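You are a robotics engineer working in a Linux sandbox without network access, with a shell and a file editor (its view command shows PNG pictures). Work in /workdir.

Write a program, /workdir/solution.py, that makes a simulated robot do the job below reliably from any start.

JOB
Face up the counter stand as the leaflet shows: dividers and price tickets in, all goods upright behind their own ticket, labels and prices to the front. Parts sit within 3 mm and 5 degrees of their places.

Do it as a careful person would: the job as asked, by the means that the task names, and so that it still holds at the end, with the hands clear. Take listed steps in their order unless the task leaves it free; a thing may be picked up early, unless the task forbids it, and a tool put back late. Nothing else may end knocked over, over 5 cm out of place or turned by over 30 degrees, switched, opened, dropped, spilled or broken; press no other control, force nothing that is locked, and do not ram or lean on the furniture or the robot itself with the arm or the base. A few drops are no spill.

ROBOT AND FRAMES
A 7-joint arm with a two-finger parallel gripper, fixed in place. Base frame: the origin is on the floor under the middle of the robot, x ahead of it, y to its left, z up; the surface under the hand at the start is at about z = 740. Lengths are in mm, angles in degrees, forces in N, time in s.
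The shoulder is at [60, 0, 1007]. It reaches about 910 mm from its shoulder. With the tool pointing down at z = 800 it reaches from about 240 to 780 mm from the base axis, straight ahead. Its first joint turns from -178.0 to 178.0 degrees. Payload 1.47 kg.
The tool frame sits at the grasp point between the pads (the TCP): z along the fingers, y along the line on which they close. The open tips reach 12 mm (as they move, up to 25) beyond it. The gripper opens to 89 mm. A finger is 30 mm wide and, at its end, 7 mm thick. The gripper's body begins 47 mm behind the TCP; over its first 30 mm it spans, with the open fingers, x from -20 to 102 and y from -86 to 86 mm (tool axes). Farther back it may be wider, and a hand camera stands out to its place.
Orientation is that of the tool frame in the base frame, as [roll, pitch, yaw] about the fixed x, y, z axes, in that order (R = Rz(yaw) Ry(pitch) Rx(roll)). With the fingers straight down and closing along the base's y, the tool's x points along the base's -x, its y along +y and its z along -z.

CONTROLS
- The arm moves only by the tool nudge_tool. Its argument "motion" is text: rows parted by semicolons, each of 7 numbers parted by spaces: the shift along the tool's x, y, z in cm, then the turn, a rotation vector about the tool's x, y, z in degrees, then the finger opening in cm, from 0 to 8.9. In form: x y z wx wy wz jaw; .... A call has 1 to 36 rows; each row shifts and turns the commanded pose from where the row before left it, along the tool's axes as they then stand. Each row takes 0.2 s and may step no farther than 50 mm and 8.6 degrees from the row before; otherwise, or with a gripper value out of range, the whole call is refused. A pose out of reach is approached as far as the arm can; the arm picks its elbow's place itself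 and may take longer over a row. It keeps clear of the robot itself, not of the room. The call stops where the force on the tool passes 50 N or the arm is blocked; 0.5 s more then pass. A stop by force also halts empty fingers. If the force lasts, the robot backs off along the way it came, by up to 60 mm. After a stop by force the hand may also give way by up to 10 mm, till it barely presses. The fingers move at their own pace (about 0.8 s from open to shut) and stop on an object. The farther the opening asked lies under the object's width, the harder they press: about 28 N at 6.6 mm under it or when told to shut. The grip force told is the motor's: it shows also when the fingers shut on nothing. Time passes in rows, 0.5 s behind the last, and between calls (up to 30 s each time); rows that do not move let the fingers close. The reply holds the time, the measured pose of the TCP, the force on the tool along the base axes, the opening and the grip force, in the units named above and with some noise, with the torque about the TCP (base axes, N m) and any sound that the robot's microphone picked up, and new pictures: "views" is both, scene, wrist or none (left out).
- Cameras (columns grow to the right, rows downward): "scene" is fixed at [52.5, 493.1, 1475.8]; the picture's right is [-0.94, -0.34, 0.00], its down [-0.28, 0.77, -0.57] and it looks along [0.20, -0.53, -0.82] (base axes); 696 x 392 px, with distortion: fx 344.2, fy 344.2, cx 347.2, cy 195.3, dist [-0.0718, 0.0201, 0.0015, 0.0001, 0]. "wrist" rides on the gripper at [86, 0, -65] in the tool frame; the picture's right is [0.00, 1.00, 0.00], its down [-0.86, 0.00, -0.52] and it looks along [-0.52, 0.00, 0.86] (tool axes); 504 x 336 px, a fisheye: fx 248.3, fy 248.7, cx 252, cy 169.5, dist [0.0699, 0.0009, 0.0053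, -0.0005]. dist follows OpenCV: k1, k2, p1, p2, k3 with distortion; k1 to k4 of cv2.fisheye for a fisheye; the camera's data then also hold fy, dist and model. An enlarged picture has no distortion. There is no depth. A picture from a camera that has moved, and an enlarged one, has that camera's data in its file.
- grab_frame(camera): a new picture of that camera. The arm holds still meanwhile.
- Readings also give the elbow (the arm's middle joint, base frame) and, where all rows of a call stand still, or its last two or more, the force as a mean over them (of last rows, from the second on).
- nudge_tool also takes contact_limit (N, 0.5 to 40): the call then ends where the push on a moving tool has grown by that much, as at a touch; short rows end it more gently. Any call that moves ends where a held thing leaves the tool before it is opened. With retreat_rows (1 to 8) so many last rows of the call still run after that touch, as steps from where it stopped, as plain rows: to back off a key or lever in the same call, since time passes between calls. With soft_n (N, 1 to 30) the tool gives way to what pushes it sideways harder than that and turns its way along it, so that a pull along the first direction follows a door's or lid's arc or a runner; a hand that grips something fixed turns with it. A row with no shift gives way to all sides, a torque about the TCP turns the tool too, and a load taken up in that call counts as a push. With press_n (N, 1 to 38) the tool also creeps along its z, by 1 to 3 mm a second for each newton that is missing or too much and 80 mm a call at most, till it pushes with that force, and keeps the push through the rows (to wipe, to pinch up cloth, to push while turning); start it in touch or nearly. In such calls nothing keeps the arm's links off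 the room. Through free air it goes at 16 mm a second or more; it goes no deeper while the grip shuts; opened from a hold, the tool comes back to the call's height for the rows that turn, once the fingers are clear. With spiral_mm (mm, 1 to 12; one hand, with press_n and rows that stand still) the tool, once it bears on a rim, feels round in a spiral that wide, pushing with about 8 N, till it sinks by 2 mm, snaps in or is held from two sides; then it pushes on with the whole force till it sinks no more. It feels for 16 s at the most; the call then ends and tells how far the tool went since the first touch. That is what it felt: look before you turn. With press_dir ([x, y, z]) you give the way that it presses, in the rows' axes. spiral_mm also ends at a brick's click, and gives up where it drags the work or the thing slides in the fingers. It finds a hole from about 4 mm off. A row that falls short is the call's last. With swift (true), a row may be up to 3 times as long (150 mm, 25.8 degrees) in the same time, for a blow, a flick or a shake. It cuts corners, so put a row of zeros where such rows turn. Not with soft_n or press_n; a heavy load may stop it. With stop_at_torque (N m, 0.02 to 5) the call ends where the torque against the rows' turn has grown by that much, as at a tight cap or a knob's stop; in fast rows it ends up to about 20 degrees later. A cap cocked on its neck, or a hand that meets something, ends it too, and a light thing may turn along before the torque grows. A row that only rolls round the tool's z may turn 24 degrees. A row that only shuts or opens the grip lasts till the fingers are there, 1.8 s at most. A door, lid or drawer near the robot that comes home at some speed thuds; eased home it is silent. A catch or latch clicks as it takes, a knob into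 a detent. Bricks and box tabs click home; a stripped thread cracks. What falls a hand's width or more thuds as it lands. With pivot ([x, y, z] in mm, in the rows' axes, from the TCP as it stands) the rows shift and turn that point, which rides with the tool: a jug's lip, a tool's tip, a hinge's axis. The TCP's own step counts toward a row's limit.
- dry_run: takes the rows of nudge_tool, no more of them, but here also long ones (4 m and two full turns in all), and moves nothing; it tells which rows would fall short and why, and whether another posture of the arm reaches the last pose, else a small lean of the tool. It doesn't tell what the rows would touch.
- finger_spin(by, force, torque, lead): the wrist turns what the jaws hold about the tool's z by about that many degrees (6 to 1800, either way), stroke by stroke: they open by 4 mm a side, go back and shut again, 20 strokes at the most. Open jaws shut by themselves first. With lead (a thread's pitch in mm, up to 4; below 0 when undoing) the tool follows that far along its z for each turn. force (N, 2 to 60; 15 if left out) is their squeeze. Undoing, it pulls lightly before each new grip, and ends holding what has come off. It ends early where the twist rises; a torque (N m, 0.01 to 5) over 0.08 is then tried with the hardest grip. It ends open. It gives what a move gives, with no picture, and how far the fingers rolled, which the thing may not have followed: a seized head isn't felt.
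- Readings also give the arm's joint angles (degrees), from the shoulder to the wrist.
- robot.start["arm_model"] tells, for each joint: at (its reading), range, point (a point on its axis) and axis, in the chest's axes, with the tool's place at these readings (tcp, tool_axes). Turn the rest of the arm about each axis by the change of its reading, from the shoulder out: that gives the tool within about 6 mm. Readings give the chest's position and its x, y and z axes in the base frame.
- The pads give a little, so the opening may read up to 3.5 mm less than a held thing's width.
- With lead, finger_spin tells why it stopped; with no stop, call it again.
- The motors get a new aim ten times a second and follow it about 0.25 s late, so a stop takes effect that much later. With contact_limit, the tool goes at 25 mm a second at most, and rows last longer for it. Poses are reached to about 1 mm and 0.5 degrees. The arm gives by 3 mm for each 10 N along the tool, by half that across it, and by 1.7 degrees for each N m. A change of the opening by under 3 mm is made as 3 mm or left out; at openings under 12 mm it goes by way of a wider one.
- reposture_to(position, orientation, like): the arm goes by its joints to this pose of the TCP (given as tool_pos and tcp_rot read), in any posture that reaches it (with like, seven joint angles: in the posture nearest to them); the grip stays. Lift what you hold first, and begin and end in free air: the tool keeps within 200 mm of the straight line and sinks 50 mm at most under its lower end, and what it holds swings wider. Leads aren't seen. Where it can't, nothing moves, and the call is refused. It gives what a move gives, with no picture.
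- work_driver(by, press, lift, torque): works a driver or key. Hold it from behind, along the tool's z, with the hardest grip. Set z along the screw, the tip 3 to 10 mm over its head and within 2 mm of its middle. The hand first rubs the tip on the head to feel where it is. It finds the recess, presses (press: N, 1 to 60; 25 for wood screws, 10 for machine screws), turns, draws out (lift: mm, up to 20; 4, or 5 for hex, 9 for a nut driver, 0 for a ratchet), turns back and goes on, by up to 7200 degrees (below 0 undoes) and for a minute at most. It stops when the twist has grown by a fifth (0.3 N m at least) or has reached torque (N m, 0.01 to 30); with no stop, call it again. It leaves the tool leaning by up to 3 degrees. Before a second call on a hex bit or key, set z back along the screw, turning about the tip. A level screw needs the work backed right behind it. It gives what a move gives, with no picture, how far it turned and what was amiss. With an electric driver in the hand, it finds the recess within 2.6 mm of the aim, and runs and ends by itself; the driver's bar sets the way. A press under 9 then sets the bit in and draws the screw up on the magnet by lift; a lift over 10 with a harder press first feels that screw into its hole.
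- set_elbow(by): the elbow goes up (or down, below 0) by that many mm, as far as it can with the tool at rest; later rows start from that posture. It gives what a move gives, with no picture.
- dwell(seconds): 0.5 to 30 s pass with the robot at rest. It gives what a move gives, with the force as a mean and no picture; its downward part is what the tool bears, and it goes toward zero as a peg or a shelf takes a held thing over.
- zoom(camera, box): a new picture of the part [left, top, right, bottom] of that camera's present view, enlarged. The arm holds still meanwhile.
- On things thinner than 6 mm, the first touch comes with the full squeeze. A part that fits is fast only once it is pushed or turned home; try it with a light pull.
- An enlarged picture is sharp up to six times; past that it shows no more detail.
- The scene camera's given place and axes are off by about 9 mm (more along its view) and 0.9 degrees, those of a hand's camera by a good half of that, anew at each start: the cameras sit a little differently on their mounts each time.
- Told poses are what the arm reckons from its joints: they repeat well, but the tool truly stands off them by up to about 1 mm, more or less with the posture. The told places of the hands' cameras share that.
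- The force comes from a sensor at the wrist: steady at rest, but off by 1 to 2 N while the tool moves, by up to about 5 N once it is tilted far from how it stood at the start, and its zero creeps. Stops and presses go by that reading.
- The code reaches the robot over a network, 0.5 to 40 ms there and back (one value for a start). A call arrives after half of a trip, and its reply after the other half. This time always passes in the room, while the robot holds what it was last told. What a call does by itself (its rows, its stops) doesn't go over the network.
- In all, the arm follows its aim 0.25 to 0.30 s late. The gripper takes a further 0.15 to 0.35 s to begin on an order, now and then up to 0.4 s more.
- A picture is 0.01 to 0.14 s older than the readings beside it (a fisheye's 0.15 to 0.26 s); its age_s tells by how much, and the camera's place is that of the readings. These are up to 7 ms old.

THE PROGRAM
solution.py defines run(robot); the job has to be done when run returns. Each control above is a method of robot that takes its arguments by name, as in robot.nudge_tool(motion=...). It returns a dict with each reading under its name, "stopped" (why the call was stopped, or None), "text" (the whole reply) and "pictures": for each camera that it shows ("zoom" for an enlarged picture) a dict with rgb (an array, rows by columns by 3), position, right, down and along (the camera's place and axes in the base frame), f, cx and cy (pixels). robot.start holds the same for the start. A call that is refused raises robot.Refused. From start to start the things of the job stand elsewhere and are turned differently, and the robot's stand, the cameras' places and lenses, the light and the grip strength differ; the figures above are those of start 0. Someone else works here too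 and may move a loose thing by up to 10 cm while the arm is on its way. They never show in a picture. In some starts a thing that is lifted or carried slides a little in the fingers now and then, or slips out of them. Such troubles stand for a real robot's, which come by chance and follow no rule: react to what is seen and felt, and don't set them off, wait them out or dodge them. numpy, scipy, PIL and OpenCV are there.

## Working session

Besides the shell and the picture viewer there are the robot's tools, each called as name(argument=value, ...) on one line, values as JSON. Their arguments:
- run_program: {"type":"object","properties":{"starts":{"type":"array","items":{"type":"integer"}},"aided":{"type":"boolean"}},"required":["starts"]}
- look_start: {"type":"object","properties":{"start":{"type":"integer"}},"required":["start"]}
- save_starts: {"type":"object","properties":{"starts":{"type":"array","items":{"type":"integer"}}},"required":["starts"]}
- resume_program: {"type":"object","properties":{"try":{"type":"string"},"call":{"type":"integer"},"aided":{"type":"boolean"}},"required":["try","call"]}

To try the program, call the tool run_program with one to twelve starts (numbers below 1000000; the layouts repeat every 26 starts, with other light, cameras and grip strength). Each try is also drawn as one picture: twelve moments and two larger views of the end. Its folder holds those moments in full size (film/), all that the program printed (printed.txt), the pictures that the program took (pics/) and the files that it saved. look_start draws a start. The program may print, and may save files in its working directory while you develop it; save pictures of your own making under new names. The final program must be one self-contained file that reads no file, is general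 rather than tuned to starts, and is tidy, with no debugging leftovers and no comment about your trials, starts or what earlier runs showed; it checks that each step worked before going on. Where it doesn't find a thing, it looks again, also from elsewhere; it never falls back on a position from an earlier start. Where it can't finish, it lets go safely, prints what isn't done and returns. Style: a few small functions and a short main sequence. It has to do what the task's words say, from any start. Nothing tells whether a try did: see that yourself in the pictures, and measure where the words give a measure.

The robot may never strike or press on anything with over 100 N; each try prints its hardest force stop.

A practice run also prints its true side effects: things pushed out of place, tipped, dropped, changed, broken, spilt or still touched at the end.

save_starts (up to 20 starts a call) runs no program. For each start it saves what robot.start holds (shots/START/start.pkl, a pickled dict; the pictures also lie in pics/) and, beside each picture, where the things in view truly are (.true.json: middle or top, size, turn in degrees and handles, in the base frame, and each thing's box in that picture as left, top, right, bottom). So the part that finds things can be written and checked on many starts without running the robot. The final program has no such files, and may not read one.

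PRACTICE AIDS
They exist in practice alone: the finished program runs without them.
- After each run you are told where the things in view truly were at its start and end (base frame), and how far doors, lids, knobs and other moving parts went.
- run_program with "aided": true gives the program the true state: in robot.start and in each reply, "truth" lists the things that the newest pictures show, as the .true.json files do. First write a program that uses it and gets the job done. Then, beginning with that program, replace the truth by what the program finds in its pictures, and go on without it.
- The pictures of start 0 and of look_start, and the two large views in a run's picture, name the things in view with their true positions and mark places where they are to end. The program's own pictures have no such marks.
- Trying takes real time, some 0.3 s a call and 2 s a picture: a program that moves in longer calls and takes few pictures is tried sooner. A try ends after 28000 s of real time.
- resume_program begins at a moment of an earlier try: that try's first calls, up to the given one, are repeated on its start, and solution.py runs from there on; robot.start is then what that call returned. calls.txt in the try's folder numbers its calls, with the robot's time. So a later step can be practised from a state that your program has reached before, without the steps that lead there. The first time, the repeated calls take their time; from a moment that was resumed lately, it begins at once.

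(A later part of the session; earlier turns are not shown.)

```bash
cd /workdir/dev; cat src/a_geom.py src/b_view.py src/c_arm.py
```

```text
"""Faces up a counter stand as its leaflet shows: dividers, price tickets, the back row, then the front row.

All things are found and measured with the hand's camera, by laying models of them on the edges in its pictures.
Poses are 4 x 4 matrices in the base frame, in millimetres; angles are in degrees. The main sequence is `run`.
"""
import collections
import contextlib
import copy
import dataclasses
import functools
import itertools

import cv2
import numpy as np
from scipy import ndimage, optimize, spatial
from scipy.spatial.transform import Rotation

# ---------------------------------------------------------------- geometry

X, Y, Z = np.eye(3)
inverse = np.linalg.inv


def unit(v):
    v = np.asarray(v, float)
    return v / np.maximum(np.linalg.norm(v, axis=-1, keepdims=True), 1e-9)


def frame(origin=(0, 0, 0), axes=None):
    pose = np.eye(4)
    pose[:3, 3] = origin
    if axes is not None:
        pose[:3, :3] = axes
    return pose


def turn(axis, degrees):
    return frame(axes=cv2.Rodrigues(np.radians(degrees) * np.asarray(axis, float))[0])


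def flat(x, y, z, yaw):
    return frame((x, y, z)) @ turn(Z, yaw)


def small(step):
    """The pose for a shift (mm) and a rotation vector (degrees)."""
    return frame(step[:3], cv2.Rodrigues(np.radians(step[3:6]))[0])


def step_between(a, b):
    """The shift and rotation vector, in the axes of pose a, that lead to pose b."""
    change = inverse(a) @ b
    return np.r_[change[:3, 3], Rotation.from_matrix(change[:3, :3]).as_rotvec(degrees=True)]


def apart(a, b):
    """Distance (mm) and angle (degrees) between two poses."""
    step = step_between(a, b)
    return np.linalg.norm(step[:3]), np.linalg.norm(step[3:])


def put(pose, points):
    """Points given in a pose's axes, in the axes that the pose is given in."""
    return np.asarray(points, float) @ pose[:3, :3].T + pose[:3, 3]


def put_each(poses, points):
    return points @ poses[:, :3, :3].transpose(0, 2, 1) + poses[:, None, :3, 3]


def heading(vector):
    return np.degrees(np.arctan2(vector[1], vector[0]))


def toward(degrees):
    angle = np.radians(degrees)
    return np.stack([np.cos(angle), np.sin(angle), 0 * angle], -1)


def wrap(degrees):
    return (degrees + 180) % 360 - 180


def grid(*axes):
    return np.stack(np.meshgrid(*axes, indexing="ij"), -1).reshape(-1, len(axes)).astype(float)


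def row_of_points(a, b, *extras):
    """Rows for points from a to b: the place, the direction from a to b, and the extras."""
    a, b = np.asarray(a, float), np.asarray(b, float)
    length = np.linalg.norm(b - a)
    count = int(np.clip(length ** 0.7, 1 if length < 2.7 else 5, 24))
    points = a + np.outer((np.arange(count) + 0.75) / (count + 0.5), b - a)
    return np.c_[points, np.tile(np.concatenate([unit(b - a), *extras]), (count, 1))]


class Solid:
    """A convex body, given by its corners."""

    def __init__(self, corners):
        hull = spatial.ConvexHull(np.asarray(corners, float))
        self.triangles = hull.points[hull.simplices]
        self.planes = np.unique(hull.equations.round(5), axis=0)
        self.hull = hull

    def rims(self):
        """Rows for points along the edges: place, direction, and the normals of the two faces that meet."""
        rows, normals = [], self.hull.equations[:, :3]
        for face, (corners, neighbours) in enumerate(zip(self.triangles, self.hull.neighbors)):
            for k, other in enumerate(neighbours):
                if other > face and normals[face] @ normals[other] < 0.9999:
                    rows.append(row_of_points(corners[k - 1], corners[k - 2], normals[face], normals[other]))
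        return np.concatenate(rows)

    @functools.cache
    def skin(self, spacing):
        """Points spread over the surface."""
        points = []
        for corners in self.triangles:
            steps = int(np.ptp(corners, axis=0).max() / spacing * 1.5) + 1
            mix = grid(range(steps + 1), range(steps + 1)) / steps
            points.append(np.c_[mix, 1 - mix.sum(1)][mix.sum(1) < 1.001] @ corners)
        points = np.concatenate([self.triangles.reshape(-1, 3)] + points)
        return points[np.unique((points / spacing).round(), axis=0, return_index=True)[1]]

    def depth(self, points):
        """How far the points lie outside of the body (below zero: inside)."""
        return (points @ self.planes[:, :3].T + self.planes[:, 3]).max(-1)

    def hides(self, points, eye, grow):
        """Whether the body, grown by a margin, stands between each point and the eye."""
        start = points @ self.planes[:, :3].T + self.planes[:, 3] - grow
        end = self.planes[:, :3] @ eye + self.planes[:, 3] - grow
        cross = start / np.where(np.abs(start - end) < 1e-9, 1e-9, start - end)
        enter = np.where((start > 0) & (end <= 0), cross, 0).max(1)
        leave = np.where((start <= 0) & (end > 0), cross, 1).min(1)
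        return (enter < leave) & ~((start > 0) & (end > 0)).any(1)


def box(xs, ys, zs):
    return Solid(grid(xs, ys, zs))


def slab(xs, outline):
    """A prism along x with an outline of (y, z) corners."""
    return Solid([(x, y, z) for x in xs for y, z in outline])


def lathe(outline, step=20):
    """A convex body of revolution about z with an outline of (radius, z) corners."""
    return Solid([r * way + z * Z for r, z in outline for way in toward(np.arange(0, 360, step))])


def clearance(points, bodies):
    """For each set of points, its least distance (up to 40 mm) from the (pose, solids) bodies."""
    least = np.full(points.shape[:-1], 40.0)
    for pose, solids in bodies:
        local = put(inverse(pose), points)
        corners = np.concatenate([solid.triangles.reshape(-1, 3) for solid in solids])
        near = ((local > corners.min(0) - 40) & (local < corners.max(0) + 40)).all(-1)
        for solid in solids if near.any() else ():
            least[near] = np.minimum(least[near], solid.depth(local[near]))
    return least.min(-1)
# ---------------------------------------------------------------- pictures

CAMERA = frame((86.2, -0.2, -64.4), np.c_[Y, unit((-0.8558, 0, -0.5173)), unit((-0.5173, 0, 0.8558))])


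class View:
    """A picture of the hand's camera. `told` is the camera's pose as the robot reports it."""

    def __init__(self, picture, mount, gap):
        rgb = picture["rgb"].astype(np.float32)
        self.log = np.log(cv2.GaussianBlur(rgb, (0, 0), 0.7) + 0.06 * rgb.mean() + 1)
        self.size = np.array(rgb.shape[1::-1])
        self.f = np.array([picture["f"], picture.get("fy", picture["f"])])
        self.centre = np.array([picture["cx"], picture["cy"]])
        self.dist = picture.get("dist")
        axes = Rotation.from_matrix(np.c_[picture["right"], picture["down"], picture["along"]])
        self.told = frame(picture["position"], axes.as_matrix())
        self.tool = self.told @ inverse(CAMERA)
        self.camera = self.told @ mount
        self.gap = gap

    @property
    def eye(self):
        return self.camera[:3, 3]

    def standing_out(self):
        """For each pixel, from 0 to 1, how much it differs from its wider surroundings."""
        around = cv2.medianBlur(np.clip(self.log * 45, 0, 255).astype(np.uint8), 2 * int(min(self.f[0] / 7, 120)) + 1)
        return np.clip(np.linalg.norm(self.log - around / 45, axis=2) / 0.25, 0, 1)

    def pixels(self, points, camera=None):
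        local = put(inverse(self.camera if camera is None else camera), points)
        if self.dist is None:
            return local[..., :2] / np.maximum(local[..., 2:], 1e-3) * self.f + self.centre
        radius = np.linalg.norm(local[..., :2], axis=-1, keepdims=True) + 1e-9
        angle = np.minimum(np.arctan2(radius, local[..., 2:]), 1.6)
        bent = angle * np.polyval([*self.dist[::-1], 1], angle ** 2)
        return local[..., :2] / radius * bent * self.f + self.centre

    def inside(self, pixels, border=2):
        return ((pixels >= border) & (pixels <= self.size - 1 - border)).all(-1)

    def px_per_mm(self, points):
        return self.f[0] / np.linalg.norm(points - self.eye, axis=-1)


def sample(image, pixels):
    """The image's values at an array of pixel positions."""
    rows = pixels.reshape(-1, 2).astype(np.float32)
    padded = np.zeros((-(-len(rows) // 1024) * 1024 or 1024, 2), np.float32)
    padded[:len(rows)] = rows
    values = cv2.remap(image, padded.reshape(-1, 1024, 2), None, cv2.INTER_LINEAR,
                       borderMode=cv2.BORDER_REPLICATE)
    return values.reshape(len(padded), -1)[:len(rows)].reshape(pixels.shape[:-1] + image.shape[2:])


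def hidden(points, eye, bodies, grow):
    """Which points are out of sight behind any of the (pose, solids) bodies."""
    near = points + unit(eye - points) * 0.7
    out = np.zeros(len(points), bool)
    for pose, solids in bodies:
        back = inverse(pose)
        local, local_eye = put(back, near), put(back, eye)
        for solid in solids:
            out |= solid.hides(local, local_eye, grow)
    return out


# ---------------------------------------------------------------- fitting models to edges
# An edge point is a row of 12 numbers: its place, the edge's direction, a direction across the edge,
# and how the colour changes that way (zeros where any change will do).

ANY, LIGHTER, DARKER = np.zeros(3), np.ones(3), -np.ones(3)


def edge(a, b, across, change):
    return row_of_points(a, b, across, unit(change))


def outline(solid, eye, change, creases=True):
    """The edges that a convex solid shows; `change` is the colour's change outward at its silhouette."""
    rims = solid.rims
    first, second = ((unit(eye - rims[:, :3]) * rims[:, k:k + 3]).sum(1) > 0.07 for k in (6, 9))
    sharp = creases & ((rims[:, 6:9] * rims[:, 9:]).sum(1) < 0.7)
    rows = np.c_[rims[:, :6], unit(rims[:, 6:9] + rims[:, 9:]), np.outer(first != second, unit(change))]
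    return rows[(first != second) | (first & sharp)]


def moved(pose, edges):
    return np.c_[put(pose, edges[:, :3]), edges[:, 3:6] @ pose[:3, :3].T, edges[:, 6:9] @ pose[:3, :3].T, edges[:, 9:]]


def mirrored(edges):
    return np.r_[edges, edges * np.r_[np.tile([-1, 1, 1], 3), np.ones(3)]]


def edge_strength(view, pixels, normal, offsets, change):
    """How strongly the picture shows each edge at offsets (pixels) along its normal."""
    line = pixels[:, None] + offsets[..., None] * normal[:, None]
    along = normal[:, None, ::-1] * (1, -1)
    half = np.maximum(offsets[:, 1] - offsets[:, 0], 1.0)[:, None, None] * normal[:, None]
    slope = np.mean([sample(view.log, line + half + k * along) - sample(view.log, line - half + k * along)
                     for k in (-3, -1, 1, 3)], 0)
    signed = np.where(change.any(1)[:, None], (slope * change[:, None]).sum(2), np.inf)
    return np.minimum(2 * signed, np.linalg.norm(slope, axis=2)) * view.inside(line, 3)


def probe(view, edges, pose, nudged, reach, count=41):
    """Look across the edges, `reach` mm each way.

    Returns for each edge point the offsets looked at (mm), the edge's strength there,
    and how far the edge shifts when the pose changes to each of the nudged ones."""
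    points = put(pose, edges[:, :3])
    pixels, scale = view.pixels(points), view.px_per_mm(points)[:, None]
    normal = unit(view.pixels(put(pose, edges[:, :3] + 0.2 * edges[:, 3:6])) - pixels)[:, ::-1] * (1, -1)
    across = view.pixels(put(pose, edges[:, :3] + 0.2 * edges[:, 6:9])) - pixels
    normal *= np.where((normal * across).sum(1) < 0, -1, 1)[:, None]
    offsets = np.maximum(reach, 2.7 / scale) * np.linspace(-1, 1, count)
    shifts = ((view.pixels(put_each(nudged, edges[:, :3])) - pixels) * normal).sum(2).T / scale
    return offsets, edge_strength(view, pixels, normal, offsets * scale, edges[:, 9:]), shifts


def merits(offsets, strength, shifts):
    """For each edge point and each of its shifts, how well the picture shows an edge there."""
    merit = ndimage.maximum_filter1d(np.sqrt(np.clip(strength - 0.03, 0, 0.3)), 3, axis=1)
    merit = np.pad(ndimage.gaussian_filter1d(merit, 1.0, axis=1), ((0, 0), (1, 1)), "mean")
    index = (shifts / offsets[:, -1:] + 1) * (offsets.shape[1] // 2) + 1.5
    return np.take_along_axis(merit, np.clip(index, 0, offsets.shape[1] + 1).astype(int), 1)


def vote(offsets, strength, slopes, spread, reach):
    """Of many steps tried, the one that lays the most edges on edges of the picture."""
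    sizes = np.minimum(spread, 0.8 * reach / (np.percentile(np.abs(slopes), 80, axis=0) + 1e-6))
    tries = np.random.default_rng(0).uniform(-1, 1, (5000, len(sizes)))
    some = slice(None, None, len(slopes) // 400 + 1)
    merit = merits(offsets[some], strength[some], slopes[some] @ (tries * sizes).T).mean(0)
    return sizes * tries[(merit * (1 - 0.1 * (tries ** 2).mean(1))).argmax()]


def peaks(offsets, strength):
    """The offset of the likeliest edge in each row, and a weight from 0 to 1."""
    inner = strength[:, 1:-1]
    tops = (inner >= strength[:, :-2]) & (inner > strength[:, 2:]) & (inner > 0.04)
    merit = tops * np.sqrt(np.abs(inner)) * (1 - 0.5 * np.linspace(-1, 1, inner.shape[1]) ** 2)
    rows, best = np.arange(len(inner)), merit.argmax(1) + 1
    before, here, after = (strength[rows, best + k] for k in (-1, 0, 1))
    between = np.clip(0.5 * (before - after) / np.minimum(before + after - 2 * here, -1e-6), -0.5, 0.5)
    return offsets[rows, best] + between * offsets[:, -1] / 20, np.clip(here / 0.2, 0, 1) * tops.any(1)


def settle(miss, weight, slopes, state, spread, scale):
    """The step that best takes up the misses (mm), and what is left of them. Outliers count for little.

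    Blur makes all things look a little thicker or thinner, which is solved for on the side."""
    slopes, state, spread = np.c_[slopes, scale], np.r_[state, 0], np.r_[spread, 2]
    trust = min(1.0, 100 / max(weight.sum(), 1)) / np.maximum(scale, 0.3) ** 2
    step = np.zeros(len(state))
    for _ in range(6):
        pull = trust * weight / (1 + ((miss - slopes @ step) / scale) ** 2)
        normal = slopes.T @ (slopes * pull[:, None]) + np.diag((spread / 2) ** -2.0)
        step = np.linalg.solve(normal, slopes.T @ (pull * miss) - state / (spread / 2) ** 2)
    return step[:-1], miss - slopes @ step


def align(edges_in, views, poses_for, spread, reach):
    """Fit unknowns, each within about its spread, so that a model's edges lie on those of the pictures.

    poses_for(unknowns) gives the model's pose for each view and edges_in(view, pose) its edges in sight.
    The first three unknowns are a shift. Returns them all, and the support: the share of the edges
    that bear the shift out, along its worst axis."""
    spread, state = np.asarray(spread, float), np.zeros(len(spread))
    for reach in [r for r in (reach, reach / 2.5) if r > 2.5] + [2.5, 1.5, 1.0, 0.8]:
        nudged = np.array([poses_for(state + 0.01 * d) for d in np.eye(len(state))])
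        probes = [probe(view, edges, pose, nudged[:, i], reach)
                  for i, (view, pose) in enumerate(zip(views, poses_for(state)))
                  if len(edges := edges_in(view, pose))]
        if sum(len(found[0]) for found in probes) < 12:
            return state, 0.0
        offsets, strength, shifts = map(np.concatenate, zip(*probes))
        miss, weight = peaks(offsets, strength)
        if reach > 2.5:
            state = state + vote(offsets, strength, shifts / 0.01, spread, reach)
        else:
            step, miss = settle(miss, weight, shifts / 0.01, state, spread, offsets[:, -1] / 4)
            state = state + step
    found = (weight > 0.25) & (np.abs(miss) < offsets[:, -1] * 0.45)
    bearing = (shifts[:, :3 if spread[2] > 2.9 else 2] / 0.01) ** 2 + 6 / len(found)
    return state, (found @ bearing / bearing.sum(0)).min()
# ---------------------------------------------------------------- the arm

OPEN = 89.0
MAST = (-100, 180)  # The robot's own camera mast stands behind its shoulder.
HAND_BODY = [Solid(np.r_[grid((-22, 22), (-53, 53), [-47]), grid((-36, 36), (-53, 53), (-90, -150))]),
             box((-62, -30), (-25, 25), (-133, -82)),
             lathe([(50, -150), (50, -300)]),
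             Solid(np.r_[grid((77, 102), (-15, 15), [-52]), grid((75, 118), (-15, 15), (-75, -110))]),
             box((30, 90), (-6, 6), (-150, -95))]


class Trouble(Exception):
    """A step did not work out; the job goes on from a new look at things."""


class Lost(Trouble):
    """A thing is not where it was thought to be."""

    def __init__(self, thing):
        super().__init__(f"the {thing.kind.name} is not where it was")
        self.thing = thing


class Missing(Trouble):
    """A thing was looked for everywhere in vain."""


class TooFar(Trouble):
    """A place in the stand is beyond the arm's reach."""


def tip_reach(gap):
    """How far the finger tips reach beyond the TCP at this opening."""
    return np.sqrt(55 ** 2 - (gap / 2 - 10) ** 2) - 29.8


@functools.cache
def fingers(gap):
    """The fingers and their links at an opening, in the tool's axes."""
    pad, tip = gap / 2, tip_reach(gap)
    elbow = (53 + 0.4 * gap, -36 - 0.0042 * gap ** 2)
    outlines = [(15.5, [(pad, tip), (pad + 7, tip), (pad + 7, tip - 40), (pad, tip - 40)]),
                (12, [(pad + 7, tip - 8), (pad + 14, tip - 8), (pad + 17, tip - 55), (pad + 3, tip - 55)]),
                (15, [(pad + 17, tip - 44), elbow, (elbow[0], elbow[1] - 14), (20, -60), (pad + 3, tip - 44)])]
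    return [slab((-half, half), [(side * y, z) for y, z in outline]) for half, outline in outlines for side in (1, -1)]


@functools.cache
def hand_points(gap):
    return np.concatenate([s.skin(7) for s in fingers(gap)] + [s.skin(16) for s in HAND_BODY])


def hand_pose(position, camera_side, lean=0.0):
    """The fingers point down, the camera is toward the heading `camera_side`, and the hand leans that way."""
    return flat(*position, camera_side) @ turn(X, 180) @ turn(Y, -lean)


def look_pose(target, camera_side, lean, distance):
    """The tool's pose that has the camera look at a point, over the fingers, from a distance."""
    pose = hand_pose((0, 0, 0), camera_side, lean)
    return frame(target - put(pose @ CAMERA, unit((0, -0.12, 1)) * distance)) @ pose


class Kinematics:
    """Forward and inverse kinematics for many postures at once; angles in degrees."""

    def __init__(self, start):
        model, chest = start["arm_model"], np.array(start["chest axes"])
        self.rest, self.limits = np.array(model["at"]), np.array(model["range"])
        self.points = np.array(model["point"]) @ chest + start["chest position"]
        self.axes = unit(np.array(model["axis"]) @ chest)
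        self.tool = measured_pose(start)
        self.shoulder = self.points[1]

    def forward(self, joints):
        """The tool's poses, and a point on each joint's axis with its direction."""
        pose = np.tile(np.eye(4), (len(joints), 1, 1))
        points, axes = [], []
        for point, axis, angle in zip(self.points, self.axes, np.radians(joints - self.rest).T):
            points.append(pose[:, :3, :3] @ point + pose[:, :3, 3])
            axes.append(pose[:, :3, :3] @ axis)
            link = np.tile(np.eye(4), (len(joints), 1, 1))
            link[:, :3, :3] = Rotation.from_rotvec(np.outer(angle, axis)).as_matrix()
            link[:, :3, 3] = point - link[:, :3, :3] @ point
            pose = pose @ link
        return pose @ self.tool, np.stack(points, 1), np.stack(axes, 1)

    def elbow_room(self, joints):
        """How far the elbow keeps from the mast."""
        return np.linalg.norm(self.forward(joints)[1][:, 2:4, :2] - MAST, axis=2).min(1) - 82

    def solve(self, goals, near=None):
        """Elbow-up postures for the goals (reached from `near`, if given), and which of them are usable."""
        goals = np.asarray(goals).reshape(-1, 4, 4)
        joints = np.tile([0.0, 10, 0, 100, 0, 70, 0], (len(goals), 1))
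        joints[:, 0] = heading((goals[:, :3, 3] - self.shoulder).T)
        joints[:, 6] = wrap(joints[:, 0] - heading(goals[:, :3, 1].T) - 90)
        if near is not None:
            joints[:] = near
        for count in range(36):
            poses, points, axes = self.forward(joints)
            twist = Rotation.from_matrix(goals[:, :3, :3] @ poses[:, :3, :3].transpose(0, 2, 1)).as_rotvec()
            miss = np.c_[(goals[:, :3, 3] - poses[:, :3, 3]) / 300, twist]
            slopes = np.concatenate([np.cross(axes, poses[:, None, :3, 3] - points) / 300, axes], 2)
            liking = np.zeros_like(joints)
            if near is None and count < 30:
                liking[:, 2] = -0.25 * joints[:, 2]
                liking[:, 6] = -2.0 * (count > 8) * (joints[:, 6] - np.clip(joints[:, 6], -150, 150))
            wanted = miss - np.einsum("nji,nj->ni", slopes, np.radians(liking))
            gain = np.linalg.solve(slopes.transpose(0, 2, 1) @ slopes + 1e-3 * np.eye(6), wanted[..., None])
            step = liking + np.degrees(slopes @ gain)[..., 0]
            joints += step * np.minimum(1, 25 / (np.abs(step).max(1, keepdims=True) + 1e-9))
            joints[:, 3] = np.maximum(joints[:, 3], 30)
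            if near is None:
                joints[:, 6] = wrap(joints[:, 6])
        free = ((joints > self.limits[:, 0] + 3) & (joints < self.limits[:, 1] - 3)).all(1)
        steady = (joints[:, 3] > 32) & (np.abs(joints[:, 5]) > 12)
        return joints, free & steady & (np.abs(miss).max(1) < 2e-3) & (self.elbow_room(joints) > 12)


def strain(joints):
    """How awkward postures are: a swung-out elbow, a stretched arm, or a wrist near its stops."""
    return (np.abs(joints[:, 2]) / 30 + np.maximum(np.abs(joints[:, 6]) - 150, 0) / 15
            + np.where(joints[:, 3] > 36, np.maximum(55 - joints[:, 3], 0) / 12, np.inf)
            + np.maximum(joints[:, 3] - 155, 0) / 10
            + np.maximum(30 - joints[:, 5], 0) / 10 + np.maximum(np.abs(joints[:, 4]) - 90, 0) / 30)


def tall(joints):
    """A posture near this one with the tool high and the upper arm upright, so that the elbow passes the mast."""
    return joints[0] + joints[2], 0, 0, 100, 0, 80, joints[6]


def measured_pose(reading):
    return frame(reading["tool_pos"], Rotation.from_euler("xyz", reading["tcp_rot"], degrees=True).as_matrix())


class Arm:
    """Moves the tool and takes pictures."""

    def __init__(self, robot):
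        self.robot, self.reading = robot, robot.start
        self.kinematics = Kinematics(robot.start)
        self.jaw = OPEN
        self.mount = np.eye(4)
        self.wide = View(robot.start["pictures"]["wrist"], self.mount, self.gap)

    @property
    def pose(self):
        return measured_pose(self.reading)

    @property
    def gap(self):
        return round(self.reading["finger_gap"])

    @property
    def joints(self):
        return np.array(self.reading["joint angles"])

    def call(self, control, **arguments):
        try:
            return getattr(self.robot, control)(**arguments)
        except self.robot.Refused as refusal:
            raise Trouble(f"the robot refused {control}: {refusal}") from refusal

    def send(self, steps, **options):
        """Run steps (mm and degrees, in the tool's axes), then let the arm come to rest."""
        steps = list(steps) + [np.zeros(6)] * 2
        for first in range(0, len(steps), 36):
            rows = [np.r_[step[:3] / 10, step[3:], self.jaw / 10] for step in steps[first:first + 36]]
            motion = "; ".join(" ".join(f"{value:.4f}" for value in row) for row in rows)
            self.reading = self.call("nudge_tool", motion=motion, **options)
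            if self.reading["stopped"]:
                return False
        return True

    def glide(self, *goals, stride=25.0, **options):
        """Go straight from pose to pose, `stride` mm a row. Returns whether nothing stopped the move."""
        stations = [self.pose]
        for goal in goals:
            start, whole = stations[-1], step_between(stations[-1], goal)
            count = int(max(np.linalg.norm(whole[:3]) / stride, np.linalg.norm(whole[3:]) / 6)) + 1
            stations += [start @ small(whole * k / count) for k in range(1, count + 1)]
        return self.send([step_between(a, b) for a, b in itertools.pairwise(stations)], **options)

    def set_jaw(self, opening):
        self.jaw = float(np.clip(opening, 0, OPEN))
        self.send([np.zeros(6)] * (3 + int(abs(self.jaw - self.gap) / 25)))

    def swing(self, joints, leg=50.0):
        """Go by the joints to a posture, in legs of so many degrees, or shorter ones where these are refused."""
        start = self.joints
        legs = int((np.abs(joints - start) * (1, 1, 1, 1, 1, 1, 0.62)).max() / leg) + 1
        for posture in np.linspace(start, joints, legs + 1)[1:]:
            goal = self.kinematics.forward(posture[None])[0][0]
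            orientation = Rotation.from_matrix(goal[:3, :3]).as_euler("xyz", degrees=True)
            try:
                self.reading = self.call("reposture_to", position=goal[:3, 3].tolist(),
                                         orientation=orientation.tolist(), like=posture.tolist())
            except Trouble:
                if leg < 10:
                    raise
                return self.swing(joints, leg / 2.5)
            self.check()

    def check(self):
        if self.reading["stopped"]:
            raise Trouble(f"a move was stopped: {self.reading['stopped']}")

    def snap(self, points=None):
        """A picture of the whole view, or an enlarged one of the part that holds these points."""
        if points is None:
            return View(self.call("grab_frame", camera="wrist")["pictures"]["wrist"], self.mount, self.gap)
        pixels = self.wide.pixels(points, self.pose @ CAMERA @ self.mount)
        size = self.wide.size
        low, high = np.clip(pixels.min(0) - 6, 0, size - 40), np.clip(pixels.max(0) + 6, 40, size)
        corners = np.r_[low, np.maximum(high, low + 40)].astype(int).tolist()
        return View(self.call("zoom", camera="wrist", box=corners)["pictures"]["zoom"], self.mount, self.gap)
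```

```bash
cd /workdir/dev; cat src/d_kinds.py src/e_find.py
```

```text
# ---------------------------------------------------------------- the things of the job
# Each stands on its origin with z up. Goods and the stand have their front toward -y; plates are thin along x.
# A way in is a list of poses, relative to the place, each with how far short of it a touch may end the move.

TABLE = 740.0
RACK = 21  # The racks hide the plates up to this height.
WHITE = np.log([235.0, 235, 235])


def chroma(colour):
    """A log colour without its brightness."""
    return colour - colour.mean(-1, keepdims=True)


Grip = collections.namedtuple("Grip", "pose width cost")


def grip_at(tip, camera_side, lean, width, cost):
    """The grip that has the finger tips at this point when they are shut on this width."""
    return Grip(hand_pose(tip, camera_side, lean) @ frame(-tip_reach(width) * Z), width, cost)


class Stand:
    name, colour, middle = "stand", np.log([60.0, 115, 86]), 55 * Z
    rests, marks, edge_grips = [frame()], grid((-60, 60), [40], [30]), []
    solids = [box((-140, 140), (-80, 80), (0, 12)), box((-140, 140), (-80, -77.5), (0, 15.2)),
              box((-140, 140), (-68, -64), (0, 23)), box((-140, 140), (76, 80), (0, 124.5)),
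              *[slab((side * 136.3, side * 139.7), [(-64, 0), (-64, 30), (16, 86), (76, 86), (76, 0)])
                for side in (1, -1)],
              *[box((x - 31.2, x + 31.2), (6.3, 76), (0, 54)) for x in (-102, -34, 34, 102)]]
    faces = np.c_[grid(range(-130, 131, 10), [75.9], (62, 75, 88)), np.tile(-Y, (81, 1))]
    grips = [grip_at((x, y, z), side, lean, 3.4, y > 0) for x in (-138, 138) for y, z in ((40, 66), (-25, 36))
             for side, lean in ((-90, 0), (-90, 20), (90, 0), (90, -20))]

    def __init__(self):
        green = WHITE - self.colour
        self.header = mirrored(np.r_[edge((0, 75.8, 93.3), (134, 75.8, 93.3), -Z, green),
                                     edge((0, 75.8, 122.8), (134, 75.8, 122.8), Z, green),
                                     edge((135.9, 75.8, 95), (135.9, 75.8, 121), X, green),
                                     edge((0, 80, 125), (138, 80, 125), Z - Y, LIGHTER)])
        self.wall = box((-140.1, 140.1), (75.9, 80.1), (0, 125))
        rows = [edge((0, -67.8, 23.15), (134, -67.8, 23.15), Y + Z, LIGHTER),
                edge((0, -63.8, 23.15), (134, -63.8, 23.15), Z - Y, LIGHTER),
                edge((0, -80.5, 15.7), (138, -80.5, 15.7), Y + Z, ANY)]
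        for x, side in ((2.4, 1), (65.6, -1), (70.4, 1)):
            rows += [edge((x, 9, 54.65), (x, 72, 54.65), side * X + Z, LIGHTER),
                     edge((x, 6, 16), (x, 6, 50), side * X, LIGHTER)]
        for x in (34, 102):
            rows += [edge((x - 26, 6, 56.6), (x + 26, 6, 56.6), Y + Z, ANY),
                     edge((x - 24, -71.7, 14), (x + 24, -71.7, 14), Y + Z, LIGHTER),
                     edge((x - 24, -76.05, 14), (x + 24, -76.05, 14), Z - Y, LIGHTER)]
            rows += [edge((x + 26.5 * side, -75.3, 14), (x + 26.5 * side, -72.5, 14), Z + side * X, LIGHTER)
                     for side in (1, -1)]
        for x, side in ((140.05, -1), (136.4, 1)):
            rows += [edge((x, 20, 86.4), (x, 72, 86.4), side * X + Z, LIGHTER),
                     edge((x, -60, 33.7), (x, 12, 83.55), side * X + Z, LIGHTER)]
        self.rows = mirrored(np.concatenate(rows))

    def edges(self, eye, printed):
        return np.r_[self.rows, self.header if eye[1] < 60 else outline(self.wall, eye, ANY, False)]

    def pattern(self, rest):
        """Points in the thing, points just beside them outside of it, and which of the first are coloured."""
        header = grid(np.linspace(-128, 128, 9), [75.8], (100, 116))
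        ends = grid((-128, 128), [75.8], (100, 108, 116))
        return (np.r_[header, ends], np.r_[header + (header - (0, 75.8, 108)) * (0, 0, 2.5), ends * (1.15, 1, 1)],
                np.ones(24, bool))


class Part:
    """What dividers, tickets and goods share. Its turns change only where the print is, not the outline."""
    turns, edge_grips = [frame()], []

    def pattern(self, rest):
        """Points in the thing, points just beside them outside of it, and which of the first are coloured."""
        up = rest[2, :3]
        solids = self.outlined[:1] if up[2] > 0.9 else self.outlined
        rims = [outline(solid, 3000 * up + self.middle + (9, 7, 5), ANY, False) for solid in solids]
        rims = [rows[(rows[:, 6:9] @ up > -0.1) & (np.abs(rows[:, 3:6] @ up) < 0.8)] for rows in rims]
        rims = [rows[::len(rows) // 16 + 1] for rows in rims]
        rows = np.concatenate(rims)
        outward = unit(rows[:, 6:9] - np.outer(rows[:, 6:9] @ up, up))
        inner = rows[:, :3] - min(5, self.width / 2 if up[2] > 0.9 else 5) * outward - up
        return inner, rows[:, :3] + self.margin * outward, np.arange(len(rows)) < len(rims[0])


class Plate(Part):
    """A divider or a ticket. Its bed is the piece of its rack that is round it."""
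    rests, margin, marks = [frame(5 * Z)], 13, grid([0], (-20, 20), [28])

    def __init__(self, name, colour, width, corners, tips, bed, way_in):
        self.name, self.colour, self.width, self.bed, self.way_in = name, np.log(colour), width, bed, way_in
        self.solids = self.outlined = [slab((-width / 2, width / 2), corners)]
        self.middle = self.solids[0].hull.points.mean(0)
        face = grid([width / 2], range(-24, 25, 2), np.arange(17, 37, 1.5))
        self.faces = np.concatenate([np.c_[face, np.tile(X, (len(face), 1))] * (s, s, 1, s, s, 1) for s in (1, -1)])
        self.grips = [grip_at((0, y, z + abs(lean) / 4), side, lean, width, abs(lean) / 10)
                      for side, (y, z) in zip((90, -90), tips) for lean in range(-40, 41, 10)]

    def edges(self, eye, printed):
        return outline(self.solids[0], eye, -chroma(self.colour))


class Ticket(Plate):
    """A plate with a name and a white price field on its +x face.

    When it lies flat it is taken by its edges: from straight above, or at a slant that lets it be stood up."""
    rests = Plate.rests + [frame(height * Z) @ turn(Y, 90) for height in (1.5, 19)]
    turns, flip = [frame(), turn(Z, 180)], frame(38 * Z) @ turn(X, 180)
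    field = 15.7, 11.3, 26

    def __init__(self, name, colour):
        super().__init__(name + " ticket", colour, 3, grid((-26, 26), (0, 38)), [(0, 20.5)] * 2,
                         box((-25, 25), (-38, 38), (-5, 10.5)), [(frame(18 * Z), 0), (frame(-0.5 * Z), 5.5)])
        across = frame(self.middle) @ turn(X, 90) @ frame(-self.middle)
        grips = [(frame(), grip_at((9.7, 0, 22.5), 0, 38, 52, 0)), (frame(), grip_at((-2.5, 0, 19), 0, 90, 52, 0)),
                 (across, grip_at((-2.5, 0, 19), 0, 90, 38, 0))]
        self.edge_grips = [grip._replace(pose=turned @ flipped @ way @ grip.pose)
                           for turned in self.turns for flipped in (frame(), self.flip) for way, grip in grips]

    def paint(self, points):
        half, low, high = self.field
        field = ((points > (0, -half, low)) & (points < (2, half, high))).all(1)
        return np.where(field[:, None], 0.7 * WHITE + 0.3 * self.colour, self.colour)

    def edges(self, eye, printed):
        rows = [super().edges(eye, printed)]
        if printed and unit(eye - self.middle)[0] > 0.2:
            half, low, high = self.field
            corners = grid([self.width / 2], (-half, half), (low, high))[[0, 2, 3, 1, 0]]
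            rows += [edge(a, b, np.cross(b - a, X), self.colour - WHITE) for a, b in itertools.pairwise(corners)]
        return np.concatenate(rows)


class Good(Part):
    """A jar or a bottle: a coloured cap, a coloured label with a white field in front and a white label behind."""
    turns, margin = [turn(Z, angle) for angle in range(0, 360, 3)], 6
    way_in = [(frame(18 * Z), 0), (frame(-2.5 * Z), 8)]

    def __init__(self, name, colour, filling, body, cap, labels, name_span):
        """Labels are given as bottom, top and half of the angle that they span."""
        self.name, self.colour, self.filling = name, np.log(colour), np.log(filling)
        self.labels, self.name_span = labels, name_span
        self.radius, (cap_radius, height) = body[0][0], cap[-1]
        self.width, self.middle, self.marks = 2 * self.radius, height / 2 * Z, np.outer((0.4, 0.9), height * Z)
        self.solids, self.outlined = ([lathe(cap, step), lathe(body, step)] for step in (20, 5))
        self.rests = [frame(3 * Z), frame((self.radius + 3) * Z) @ turn(Y, 90)]
        angle, z = grid(range(0, 360, 3), np.arange(labels[0][0] + 1, labels[0][1] - 1, 1.5)).T
        self.faces = np.c_[(self.radius + 0.3) * toward(angle) + np.outer(z, Z), toward(angle)]
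        self.grips = [grip_at((height - depth) * Z, side, lean, 2 * cap_radius, abs(lean) / 10 + 6 - depth / 5)
                      for depth, side, lean in grid((29, 22, 15), range(0, 360, 15), (-32, -22, -11, 0, 11, 22, 32))]
        self.grips += [grip_at(0.42 * height * Z - 5 * np.sign(lean) * toward(side), side, lean, self.width, 5)
                       for side in range(0, 360, 10) for lean in (40, 50, 70, 90, 110, -70, -90, -110)]

    def paint(self, points):
        angle, z = wrap(heading(points.T) + 90), points[:, 2]
        label, field, back = self.labels
        low, high = field[:2]
        writing = [(label, 0), (field, 1), ((low + 3.8, high - 3.7, 43), 0.65), ((high + 4.1, high + 9.4, 33), 0.4),
                   ((low - 8.5, low - 2.2, self.name_span), 0.45), ((low - 15.6, low - 11.4, 18), 0.25)]
        patches = [(0, patch, white * WHITE + (1 - white) * self.colour) for patch, white in writing]
        patches += [(180, back, WHITE), (180, (back[0] + 3, back[0] + 16, 28), WHITE - 0.6),
                    (180, (back[1] - 9, back[1] - 4, 28), WHITE - 0.4)]
        colours = np.tile(self.filling, (len(points), 1))
        for middle, (bottom, top, half), colour in patches:
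            colours[(np.abs(wrap(angle - middle)) < half) & (z > bottom) & (z < top)] = colour
        return colours

    def edges(self, eye, printed):
        body = outline(self.outlined[1], eye, ANY, False)
        cap = outline(self.outlined[0], eye, ANY if printed else -chroma(self.colour), False)
        rows = [cap, body[np.abs(body[:, 5]) > 0.5]]
        changes = (-chroma(self.colour), self.colour - WHITE, DARKER)
        for (low, high, half), middle, change in zip(self.labels, (-90, -90, 90), changes) if printed else ():
            angles = middle + np.arange(8 - half, half - 7, 5)
            border = [np.c_[self.radius * toward(angles) + z * Z, toward(angles + 90),
                            np.tile(np.r_[side * Z, unit(change)], (len(angles), 1))]
                      for z, side in ((low, -1), (high, 1))]
            for side in (1, -1):
                foot = self.radius * toward(middle + side * half)
                border.append(edge(foot + (low + 3) * Z, foot + (high - 3) * Z,
                                   toward(middle + side * (half + 90)), change))
            border = np.concatenate(border)
            rows.append(border[(unit(border[:, :2]) * unit(eye[:2] - border[:, :2])).sum(1) > 0.25])
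        return np.concatenate(rows)


def bottle(name, colour, filling):
    return Good(name + " bottle", colour, filling, [(23.1, 0), (23.1, 99), (12, 123)], [(14.9, 130.5), (14.9, 149.2)],
                [(34.3, 90.8, 72.6), (52.4, 76.2, 58.8), (39.2, 80.2, 39.5)], 51)


def jar(name, colour, name_span):
    return Good(name + " jar", colour, (190, 190, 190), [(25.1, 0), (25.1, 81)], [(25.6, 86.5), (25.6, 101.3)],
                [(20.3, 75.9, 72), (38.4, 62.1, 58.3), (26, 66, 40)], name_span)


def nose_down(y, z, degrees):
    """A divider's pose, relative to its place, with its heel shifted so far and its nose lowered."""
    return frame((0, 69 + y, z)) @ turn(X, degrees) @ frame(-69 * Y)


TEAL, ORANGE, BLUE, RED = (45, 115, 130), (215, 145, 50), (70, 110, 210), (195, 70, 60)
STAND = Stand()
DIVIDER = Plate("divider", (110, 152, 129), 4, [(-69, 0), (69, 0), (69, 85), (10, 85), (-69, 30)], [(14, 50), (24, 56)],
                box((-18, 18), (-80, 80), (-5, RACK - 5)), [(nose_down(-3, 68, 13), 0), (nose_down(0, 34, 13), 5)])
TICKETS = [Ticket("soy sauce", TEAL), Ticket("vinegar", ORANGE), Ticket("sugar", BLUE), Ticket("salt", RED)]
GOODS = [bottle("soy sauce", TEAL, (55, 55, 55)), bottle("vinegar", ORANGE, (115, 85, 55)),
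         jar("sugar", BLUE, 42), jar("salt", RED, 30)]

# What goes where on the stand, ranked by the leaflet's steps. In each row the low jars go in before the bottles.
Place = dataclasses.make_dataclass("Place", ["name", "kind", "pose", "rank"], eq=False)
LANES = (-102, -34, 34, 102)
PLACES = ([Place(f"divider {k + 1}", DIVIDER, flat(x, 6, 12, 0), 2) for k, x in enumerate((-68, 0, 68))]
          + [Place(kind.name, kind, flat(x, -73.9, 6, -90), 3) for kind, x in zip(TICKETS, LANES)]
          + [Place(f"{row} {kind.name}", kind, flat(x, y, z, 0), step + 0.5 * ("bottle" in kind.name))
             for step, row, y, z in ((4, "back", 41, 57.5), (5, "front", -29, 12.5))
             for kind, x in zip(GOODS, LANES)])
# ---------------------------------------------------------------- finding and measuring

FOUND = 0.06  # The least merit of a find.
SEEN = 0.5  # The least share of a thing's edges that a picture has to bear out.


class Thing:
    """A thing of the job and what is known of it."""

    def __init__(self, kind, pose):
        self.kind, self.pose = kind, pose
        self.faced = False
        self.held = False
        self.disturbed = False
        self.place = None
        self.taken_from = None
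        self.views = []

    @property
    def upright(self):
        return self.pose[2, 2] > 0.8

    @property
    def lying(self):
        return abs(self.pose[2, 2]) <= 0.8

    @property
    def grips(self):
        return self.kind.grips + self.kind.edge_grips * (not self.upright)

    @property
    def unsure(self):
        """Whether it is a plate that may have come to stand at any height and lean, which takes two views to tell."""
        return self.disturbed and isinstance(self.kind, Plate) and not self.place

    @property
    def middle(self):
        return put(self.pose, self.kind.middle)

    @property
    def body(self):
        return self.pose, self.kind.solids

    def corners(self, margin):
        """The corners of a box round the thing."""
        points = np.concatenate([solid.hull.points for solid in self.kind.solids])
        return put(self.pose, grid(*zip(points.min(0) - margin, points.max(0) + margin)))

    def shown(self, eye, others):
        """The share of its faces that an eye sees squarely enough, past other bodies."""
        faces = self.kind.faces[::17]
        facing = (unit(put(inverse(self.pose), eye) - faces[:, :3]) * faces[:, 3:]).sum(1) > 0.3
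        return np.mean(facing & ~hidden(put(self.pose, faces[:, :3]), eye, others, 2))


def in_sight(view, points, thing, pose, others):
    """Which of these points of a thing the picture shows."""
    points = put(pose, points)
    return (view.inside(view.pixels(points), 5) & ~hidden(points, view.eye, [(pose, thing.kind.solids)], -0.3)
            & ~hidden(points, view.eye, others, 0.5)
            & ~hidden(points, view.eye, [(view.tool, fingers(view.gap) + HAND_BODY[:1])], 0 if thing.held else 4))


def edges_in_sight(thing, others, view, pose):
    edges = thing.kind.edges(put(inverse(pose), view.eye), thing.faced)
    if isinstance(thing.kind, Plate) and not thing.lying:
        edges = edges[put(pose, edges[:, :3])[:, 2] > TABLE + RACK]
        alike = [body for body in others if body[1] is thing.kind.solids]
        edges[hidden(3 * put(pose, edges[:, :3]) - 2 * view.eye, view.eye, alike, 0), 9:] = ANY
    return edges[in_sight(view, edges[:, :3], thing, pose, others)]


def faces_in_sight(thing, view, others):
    faces = thing.kind.faces
    ray = unit(put(inverse(thing.pose), view.eye) - faces[:, :3])
    facing = (ray * faces[:, 3:]).sum(1) > np.maximum(0.45 * np.linalg.norm(ray[:, :2], axis=1), 0.15)
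    return faces[facing & in_sight(view, faces[:, :3], thing, thing.pose, others), :3]


def read_name(ticket, view):
    """Tell a ticket's top from its foot: the end that has the name is as full of contrast as the price."""
    ends = sorted([ticket.pose, ticket.pose @ ticket.kind.flip], key=lambda pose: -pose[2, 2])
    end, price = (sample(view.log, view.pixels(put(ends[0], grid([1.5], range(-12, 13), (z - 1.5, z, z + 1.5)))))
                  .std(0).max() for z in (32.5, 20.5))
    ticket.pose = ends[0] if end > 0.2 * price else ends[1]


def read_print(thing, view, others):
    """Turn the thing so that its labels or its price lie as in the picture, if that is clear.

    A thing that has been put in its place is taken to face the right way unless the picture speaks against it."""
    points, turns = faces_in_sight(thing, view, others), thing.kind.turns
    if len(turns) < 2 or len(points) < (120 if thing.place else 0.17 * len(thing.kind.faces)):
        return
    columns = np.unique(points[:, :2].round(1), axis=0, return_inverse=True)[1].ravel()

    def contrasts(colours):
        """Shade and gloss change round a thing, so brightness counts only within each upright line."""
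        light = colours.mean(1)
        light -= (np.bincount(columns, light) / np.bincount(columns))[columns]
        values = np.r_[light, 0.75 * chroma(colours - colours.mean(0)).ravel()]
        return values / np.sqrt(values @ values + 0.05 ** 2 * len(light))

    blurred = cv2.GaussianBlur(view.log, (0, 0), 0.7 * view.px_per_mm(thing.middle))
    seen = contrasts(sample(blurred, view.pixels(put(thing.pose, points))))
    scores = np.array([seen @ contrasts(thing.kind.paint(put(inverse(turned), points))) for turned in turns])
    best, behind = turns[scores.argmax()], scores.max() - scores
    as_placed = thing.place and behind[0] < 0.05
    clear = (behind >= np.clip([(apart(best, turned)[1] - 15) / 250 for turned in turns], 0, 0.08)).all()
    if scores.max() > 0.25 and (as_placed or clear):
        thing.pose, thing.faced = thing.pose if as_placed else thing.pose @ best, True
        if thing.unsure:
            read_name(thing, view)


def best_pose(edges_in, pose, views, axes, spread):
    """The pose, within a spread along and about these axes, at which a model's edges are seen, and their support.

    Edges close by are taken unless those farther off bear it out clearly better."""
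    start = inverse(axes) @ pose
    near, far = (align(edges_in, views, lambda step: [axes @ small(step) @ start] * len(views), spread, reach)
                 for reach in (0, max(1.3 * max(spread[:3]), spread[4])))
    step, support = far if far[1] > near[1] + 0.05 else near
    return axes @ small(step) @ start, support


def fit(thing, views, others, axes, spread):
    """Move the thing to where its edges are. Returns their support."""
    thing.pose, support = best_pose(functools.partial(edges_in_sight, thing, others), thing.pose, views, axes, spread)
    return support


def slide(thing, view, others, axes):
    """Let a held thing slide down, and swing about the y of these axes, as far as the picture suggests.

    Long slides and wide swings are unlikely, except that a divider's nose sinks as it slides."""
    edges = edges_in_sight(thing, others, view, thing.pose)
    if not len(edges):
        return
    drops, swings = grid(np.arange(-1, 22, 0.5), np.arange(-9, 9.1, 0.5)).T
    poses = np.array([axes @ small([0, 0, -drop, 0, swing, 0]) @ inverse(axes) @ thing.pose
                      for drop, swing in zip(drops, swings)])
    nose_down = (thing.kind is DIVIDER) & (swings * (thing.pose[:3, 0] @ axes[:3, 1]) > 0)
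    odd_swing = np.maximum(np.abs(swings) - np.abs(drops) * np.where(nose_down, 0.5, 0.15), 0)
    doubt = 0.01 * np.clip(drops, 0, 2) + 0.004 * (drops + np.abs(swings)) + 0.03 * odd_swing
    offsets, strength, shifts = probe(view, edges, thing.pose, poses, 24, 161)
    thing.pose = poses[np.argmax(np.average(merits(offsets, strength, shifts), 0, shifts.std(1)) - doubt)]


def fit_lean(thing, views, others, axes, support):
    """Lean a plate about its top edge if that gives its edges more support. Returns the support."""
    top, leaning = frame(thing.kind.solids[0].hull.max_bound * Z), copy.copy(thing)
    for pose in [thing.pose @ top @ turn(Y, lean) @ inverse(top) for lean in (-12, -6, 6, 12)]:
        leaning.pose = pose
        other = fit(leaning, views, others, axes, (1.5, 1.5, 3, 2, 3, 2))
        if other > support + 0.03:
            thing.pose, support = leaning.pose, other
    return support


def measure_resting(thing, views, others, reach):
    """Measure a thing that rests within `reach` mm of where it is thought to be. Returns the support."""
    axes = flat(*thing.middle, heading(thing.pose[:3, 2 if thing.lying else 0]))
    rolls = 6 if thing.lying and thing.faced else 0.01
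    turns = 0.01 if isinstance(thing.kind, Good) and thing.upright and not thing.faced else 8
    height = 0.3 if thing.place or isinstance(thing.kind, Plate) and not thing.lying else reach / 3
    spread = np.array((reach, reach, height, rolls, 0.01, turns))
    if thing.place and isinstance(thing.kind, Plate):
        spread = np.array((1, 1, reach, reach / 2, 1.5, 0.7))
    askew = copy.copy(thing)
    support = fit(thing, views, others, axes, spread)
    if thing.disturbed or thing.place and support < 0.6:
        tips = (0, 0, 2, 0, 2, 0) if thing.lying else (0, 0.7, 1.5, 1.2, 0.6, 0)
        for _ in range(2):
            freer = fit(askew, views, others, axes, np.maximum(spread, reach * np.array(tips)))
        if freer > support + 0.1 and not (thing.unsure and askew.corners(0)[:, 2].min() < TABLE - 4):
            thing.pose, support = askew.pose, freer
    return fit_lean(thing, views, others, axes, support) if thing.unsure and thing.upright and len(views) > 1 else support


def colour_map(view, kind, white, bodies):
    """For each pixel its colour and how much it stands out as the kind's; NaN on the bodies and the fingers."""
    wanted, shown = chroma(kind.colour), chroma(view.log - white)
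    along = shown @ unit(wanted)
    aside = np.linalg.norm(shown - along[..., None] * unit(wanted), axis=2) / (0.3 * np.abs(along) + 0.03)
    like = np.clip(2.5 * along / np.linalg.norm(wanted) - 0.5, 0, 1) / (1 + aside ** 4) * view.standing_out
    if isinstance(kind, Plate):
        like = ndimage.maximum_filter(like, 2 * round(view.f[0] / 250) + 1)
    mask = np.pad(np.zeros(view.size[::-1] - 2, np.uint8), 1, constant_values=1)
    for pose, solids in [(view.tool, fingers(view.gap))] + bodies:
        for solid in solids:
            pixels = view.pixels(put(pose, solid.skin(20)))
            if view.inside(pixels).any():
                cv2.fillConvexPoly(mask, cv2.convexHull(np.clip(pixels, -4000, 4000).astype(np.int32)), 1)
    return np.where(cv2.dilate(mask, None)[..., None], np.nan, np.dstack([view.log, like])).astype(np.float32)


def known_mean(values, doubt):
    """The mean over the first and last axes of the values that are known, drawn toward zero where few are."""
    return np.nansum(values, (0, -1)) / (np.isfinite(values).sum((0, -1)) + doubt * values.shape[-1])


def likeness(maps, spots, inner, outer, coloured):
    """How well the pictures show a pattern, coloured within and different without, at each spot."""
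    within, differs = np.full((2, len(maps), len(spots), len(inner)), np.nan)
    for k, (view, image) in enumerate(maps):
        near = view.inside(view.pixels(spots + inner.mean(0)), -40)
        inside, outside = (sample(image, view.pixels(spots[near, None] + points)) for points in (inner, outer))
        contrast = np.minimum(np.linalg.norm((inside - outside)[..., :3], axis=2) / 0.4, 1)
        within[k, near] = inside[..., 3]
        differs[k, near] = np.where(coloured, 1 - outside[..., 3] * (1 - 0.7 * contrast), contrast)
    return known_mean(within[..., coloured], 0.4) * known_mean(differs, 0.05) ** 2


def search_area(known):
    """Spots on the counter within reach, but none far behind the stand, where the leaflet shows drawings of it all."""
    spots = grid(np.arange(-300, 950, 4), np.arange(-900, 900, 4), [TABLE])
    spots = spots[np.hypot(spots[:, 0] - 60, spots[:, 1]) < 880]
    for stand in (thing for thing in known if thing.kind is STAND):
        spots = spots[(spots - stand.middle) @ toward(heading(stand.middle)) < 140]
    return spots


def guesses(kind, rests, maps, area):
    """Poses at which the pictures show the kind's colour in the kind's shape, with a score, the best first."""
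    scores, poses = [], []
    for rest in rests:
        inner, outer, coloured = kind.pattern(rest)
        inner, outer = put(rest, inner), put(rest, outer)
        key = inner[coloured].mean(0)
        shown = [sample(image, view.pixels(area + key[2] * Z))[:, 3:] for view, image in maps]
        shown = known_mean(np.array(shown), 0.4)
        order = np.argsort(-shown)[:4000]
        spots = area[order[shown[order] > 0.2]]
        period = 1 if isinstance(kind, Good) and rest[2, 2] > 0.9 else 180 if isinstance(kind, Ticket) else 360
        for yaw in range(0, period, 4):
            turned = turn(Z, yaw) @ frame(-key * (1, 1, 0))
            scores.append(likeness(maps, spots, put(turned, inner), put(turned, outer), coloured))
            poses.append(np.tile(turned @ rest, (len(spots), 1, 1)))
            poses[-1][:, :3, 3] += spots
    scores, poses = np.concatenate(scores), np.concatenate(poses)
    marks = put_each(poses, kind.marks)
    while len(scores) and scores.max() > 0.08:
        best = scores.argmax()
        yield scores[best], poses[best]
        scores[np.linalg.norm(marks - marks[best], axis=2).max(1) < 20] = 0


def find(kind, views, white, known, reach=8, rests=None):
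    """The things of a kind that the pictures seem to show besides the known things, with a merit, the best first."""
    alike = [thing.body for thing in known if unit(chroma(thing.kind.colour)) @ unit(chroma(kind.colour)) > 0.9]
    bodies = [thing.body for thing in known]
    maps = [(view, colour_map(view, kind, white, alike)) for view in views]
    found = []
    for score, pose in itertools.islice(guesses(kind, rests or kind.rests, maps, search_area(known)), 7):
        thing = Thing(kind, pose)
        merit = score ** 2 * measure_resting(thing, views, bodies, reach) * (1 if thing.upright else 0.65)
        if merit > FOUND and clearance(put(thing.pose, kind.marks)[None], bodies)[0] > 5:
            found.append((merit, thing))
    return best_first(found)


def best_first(found):
    return sorted(found, key=lambda pair: -pair[0])
```

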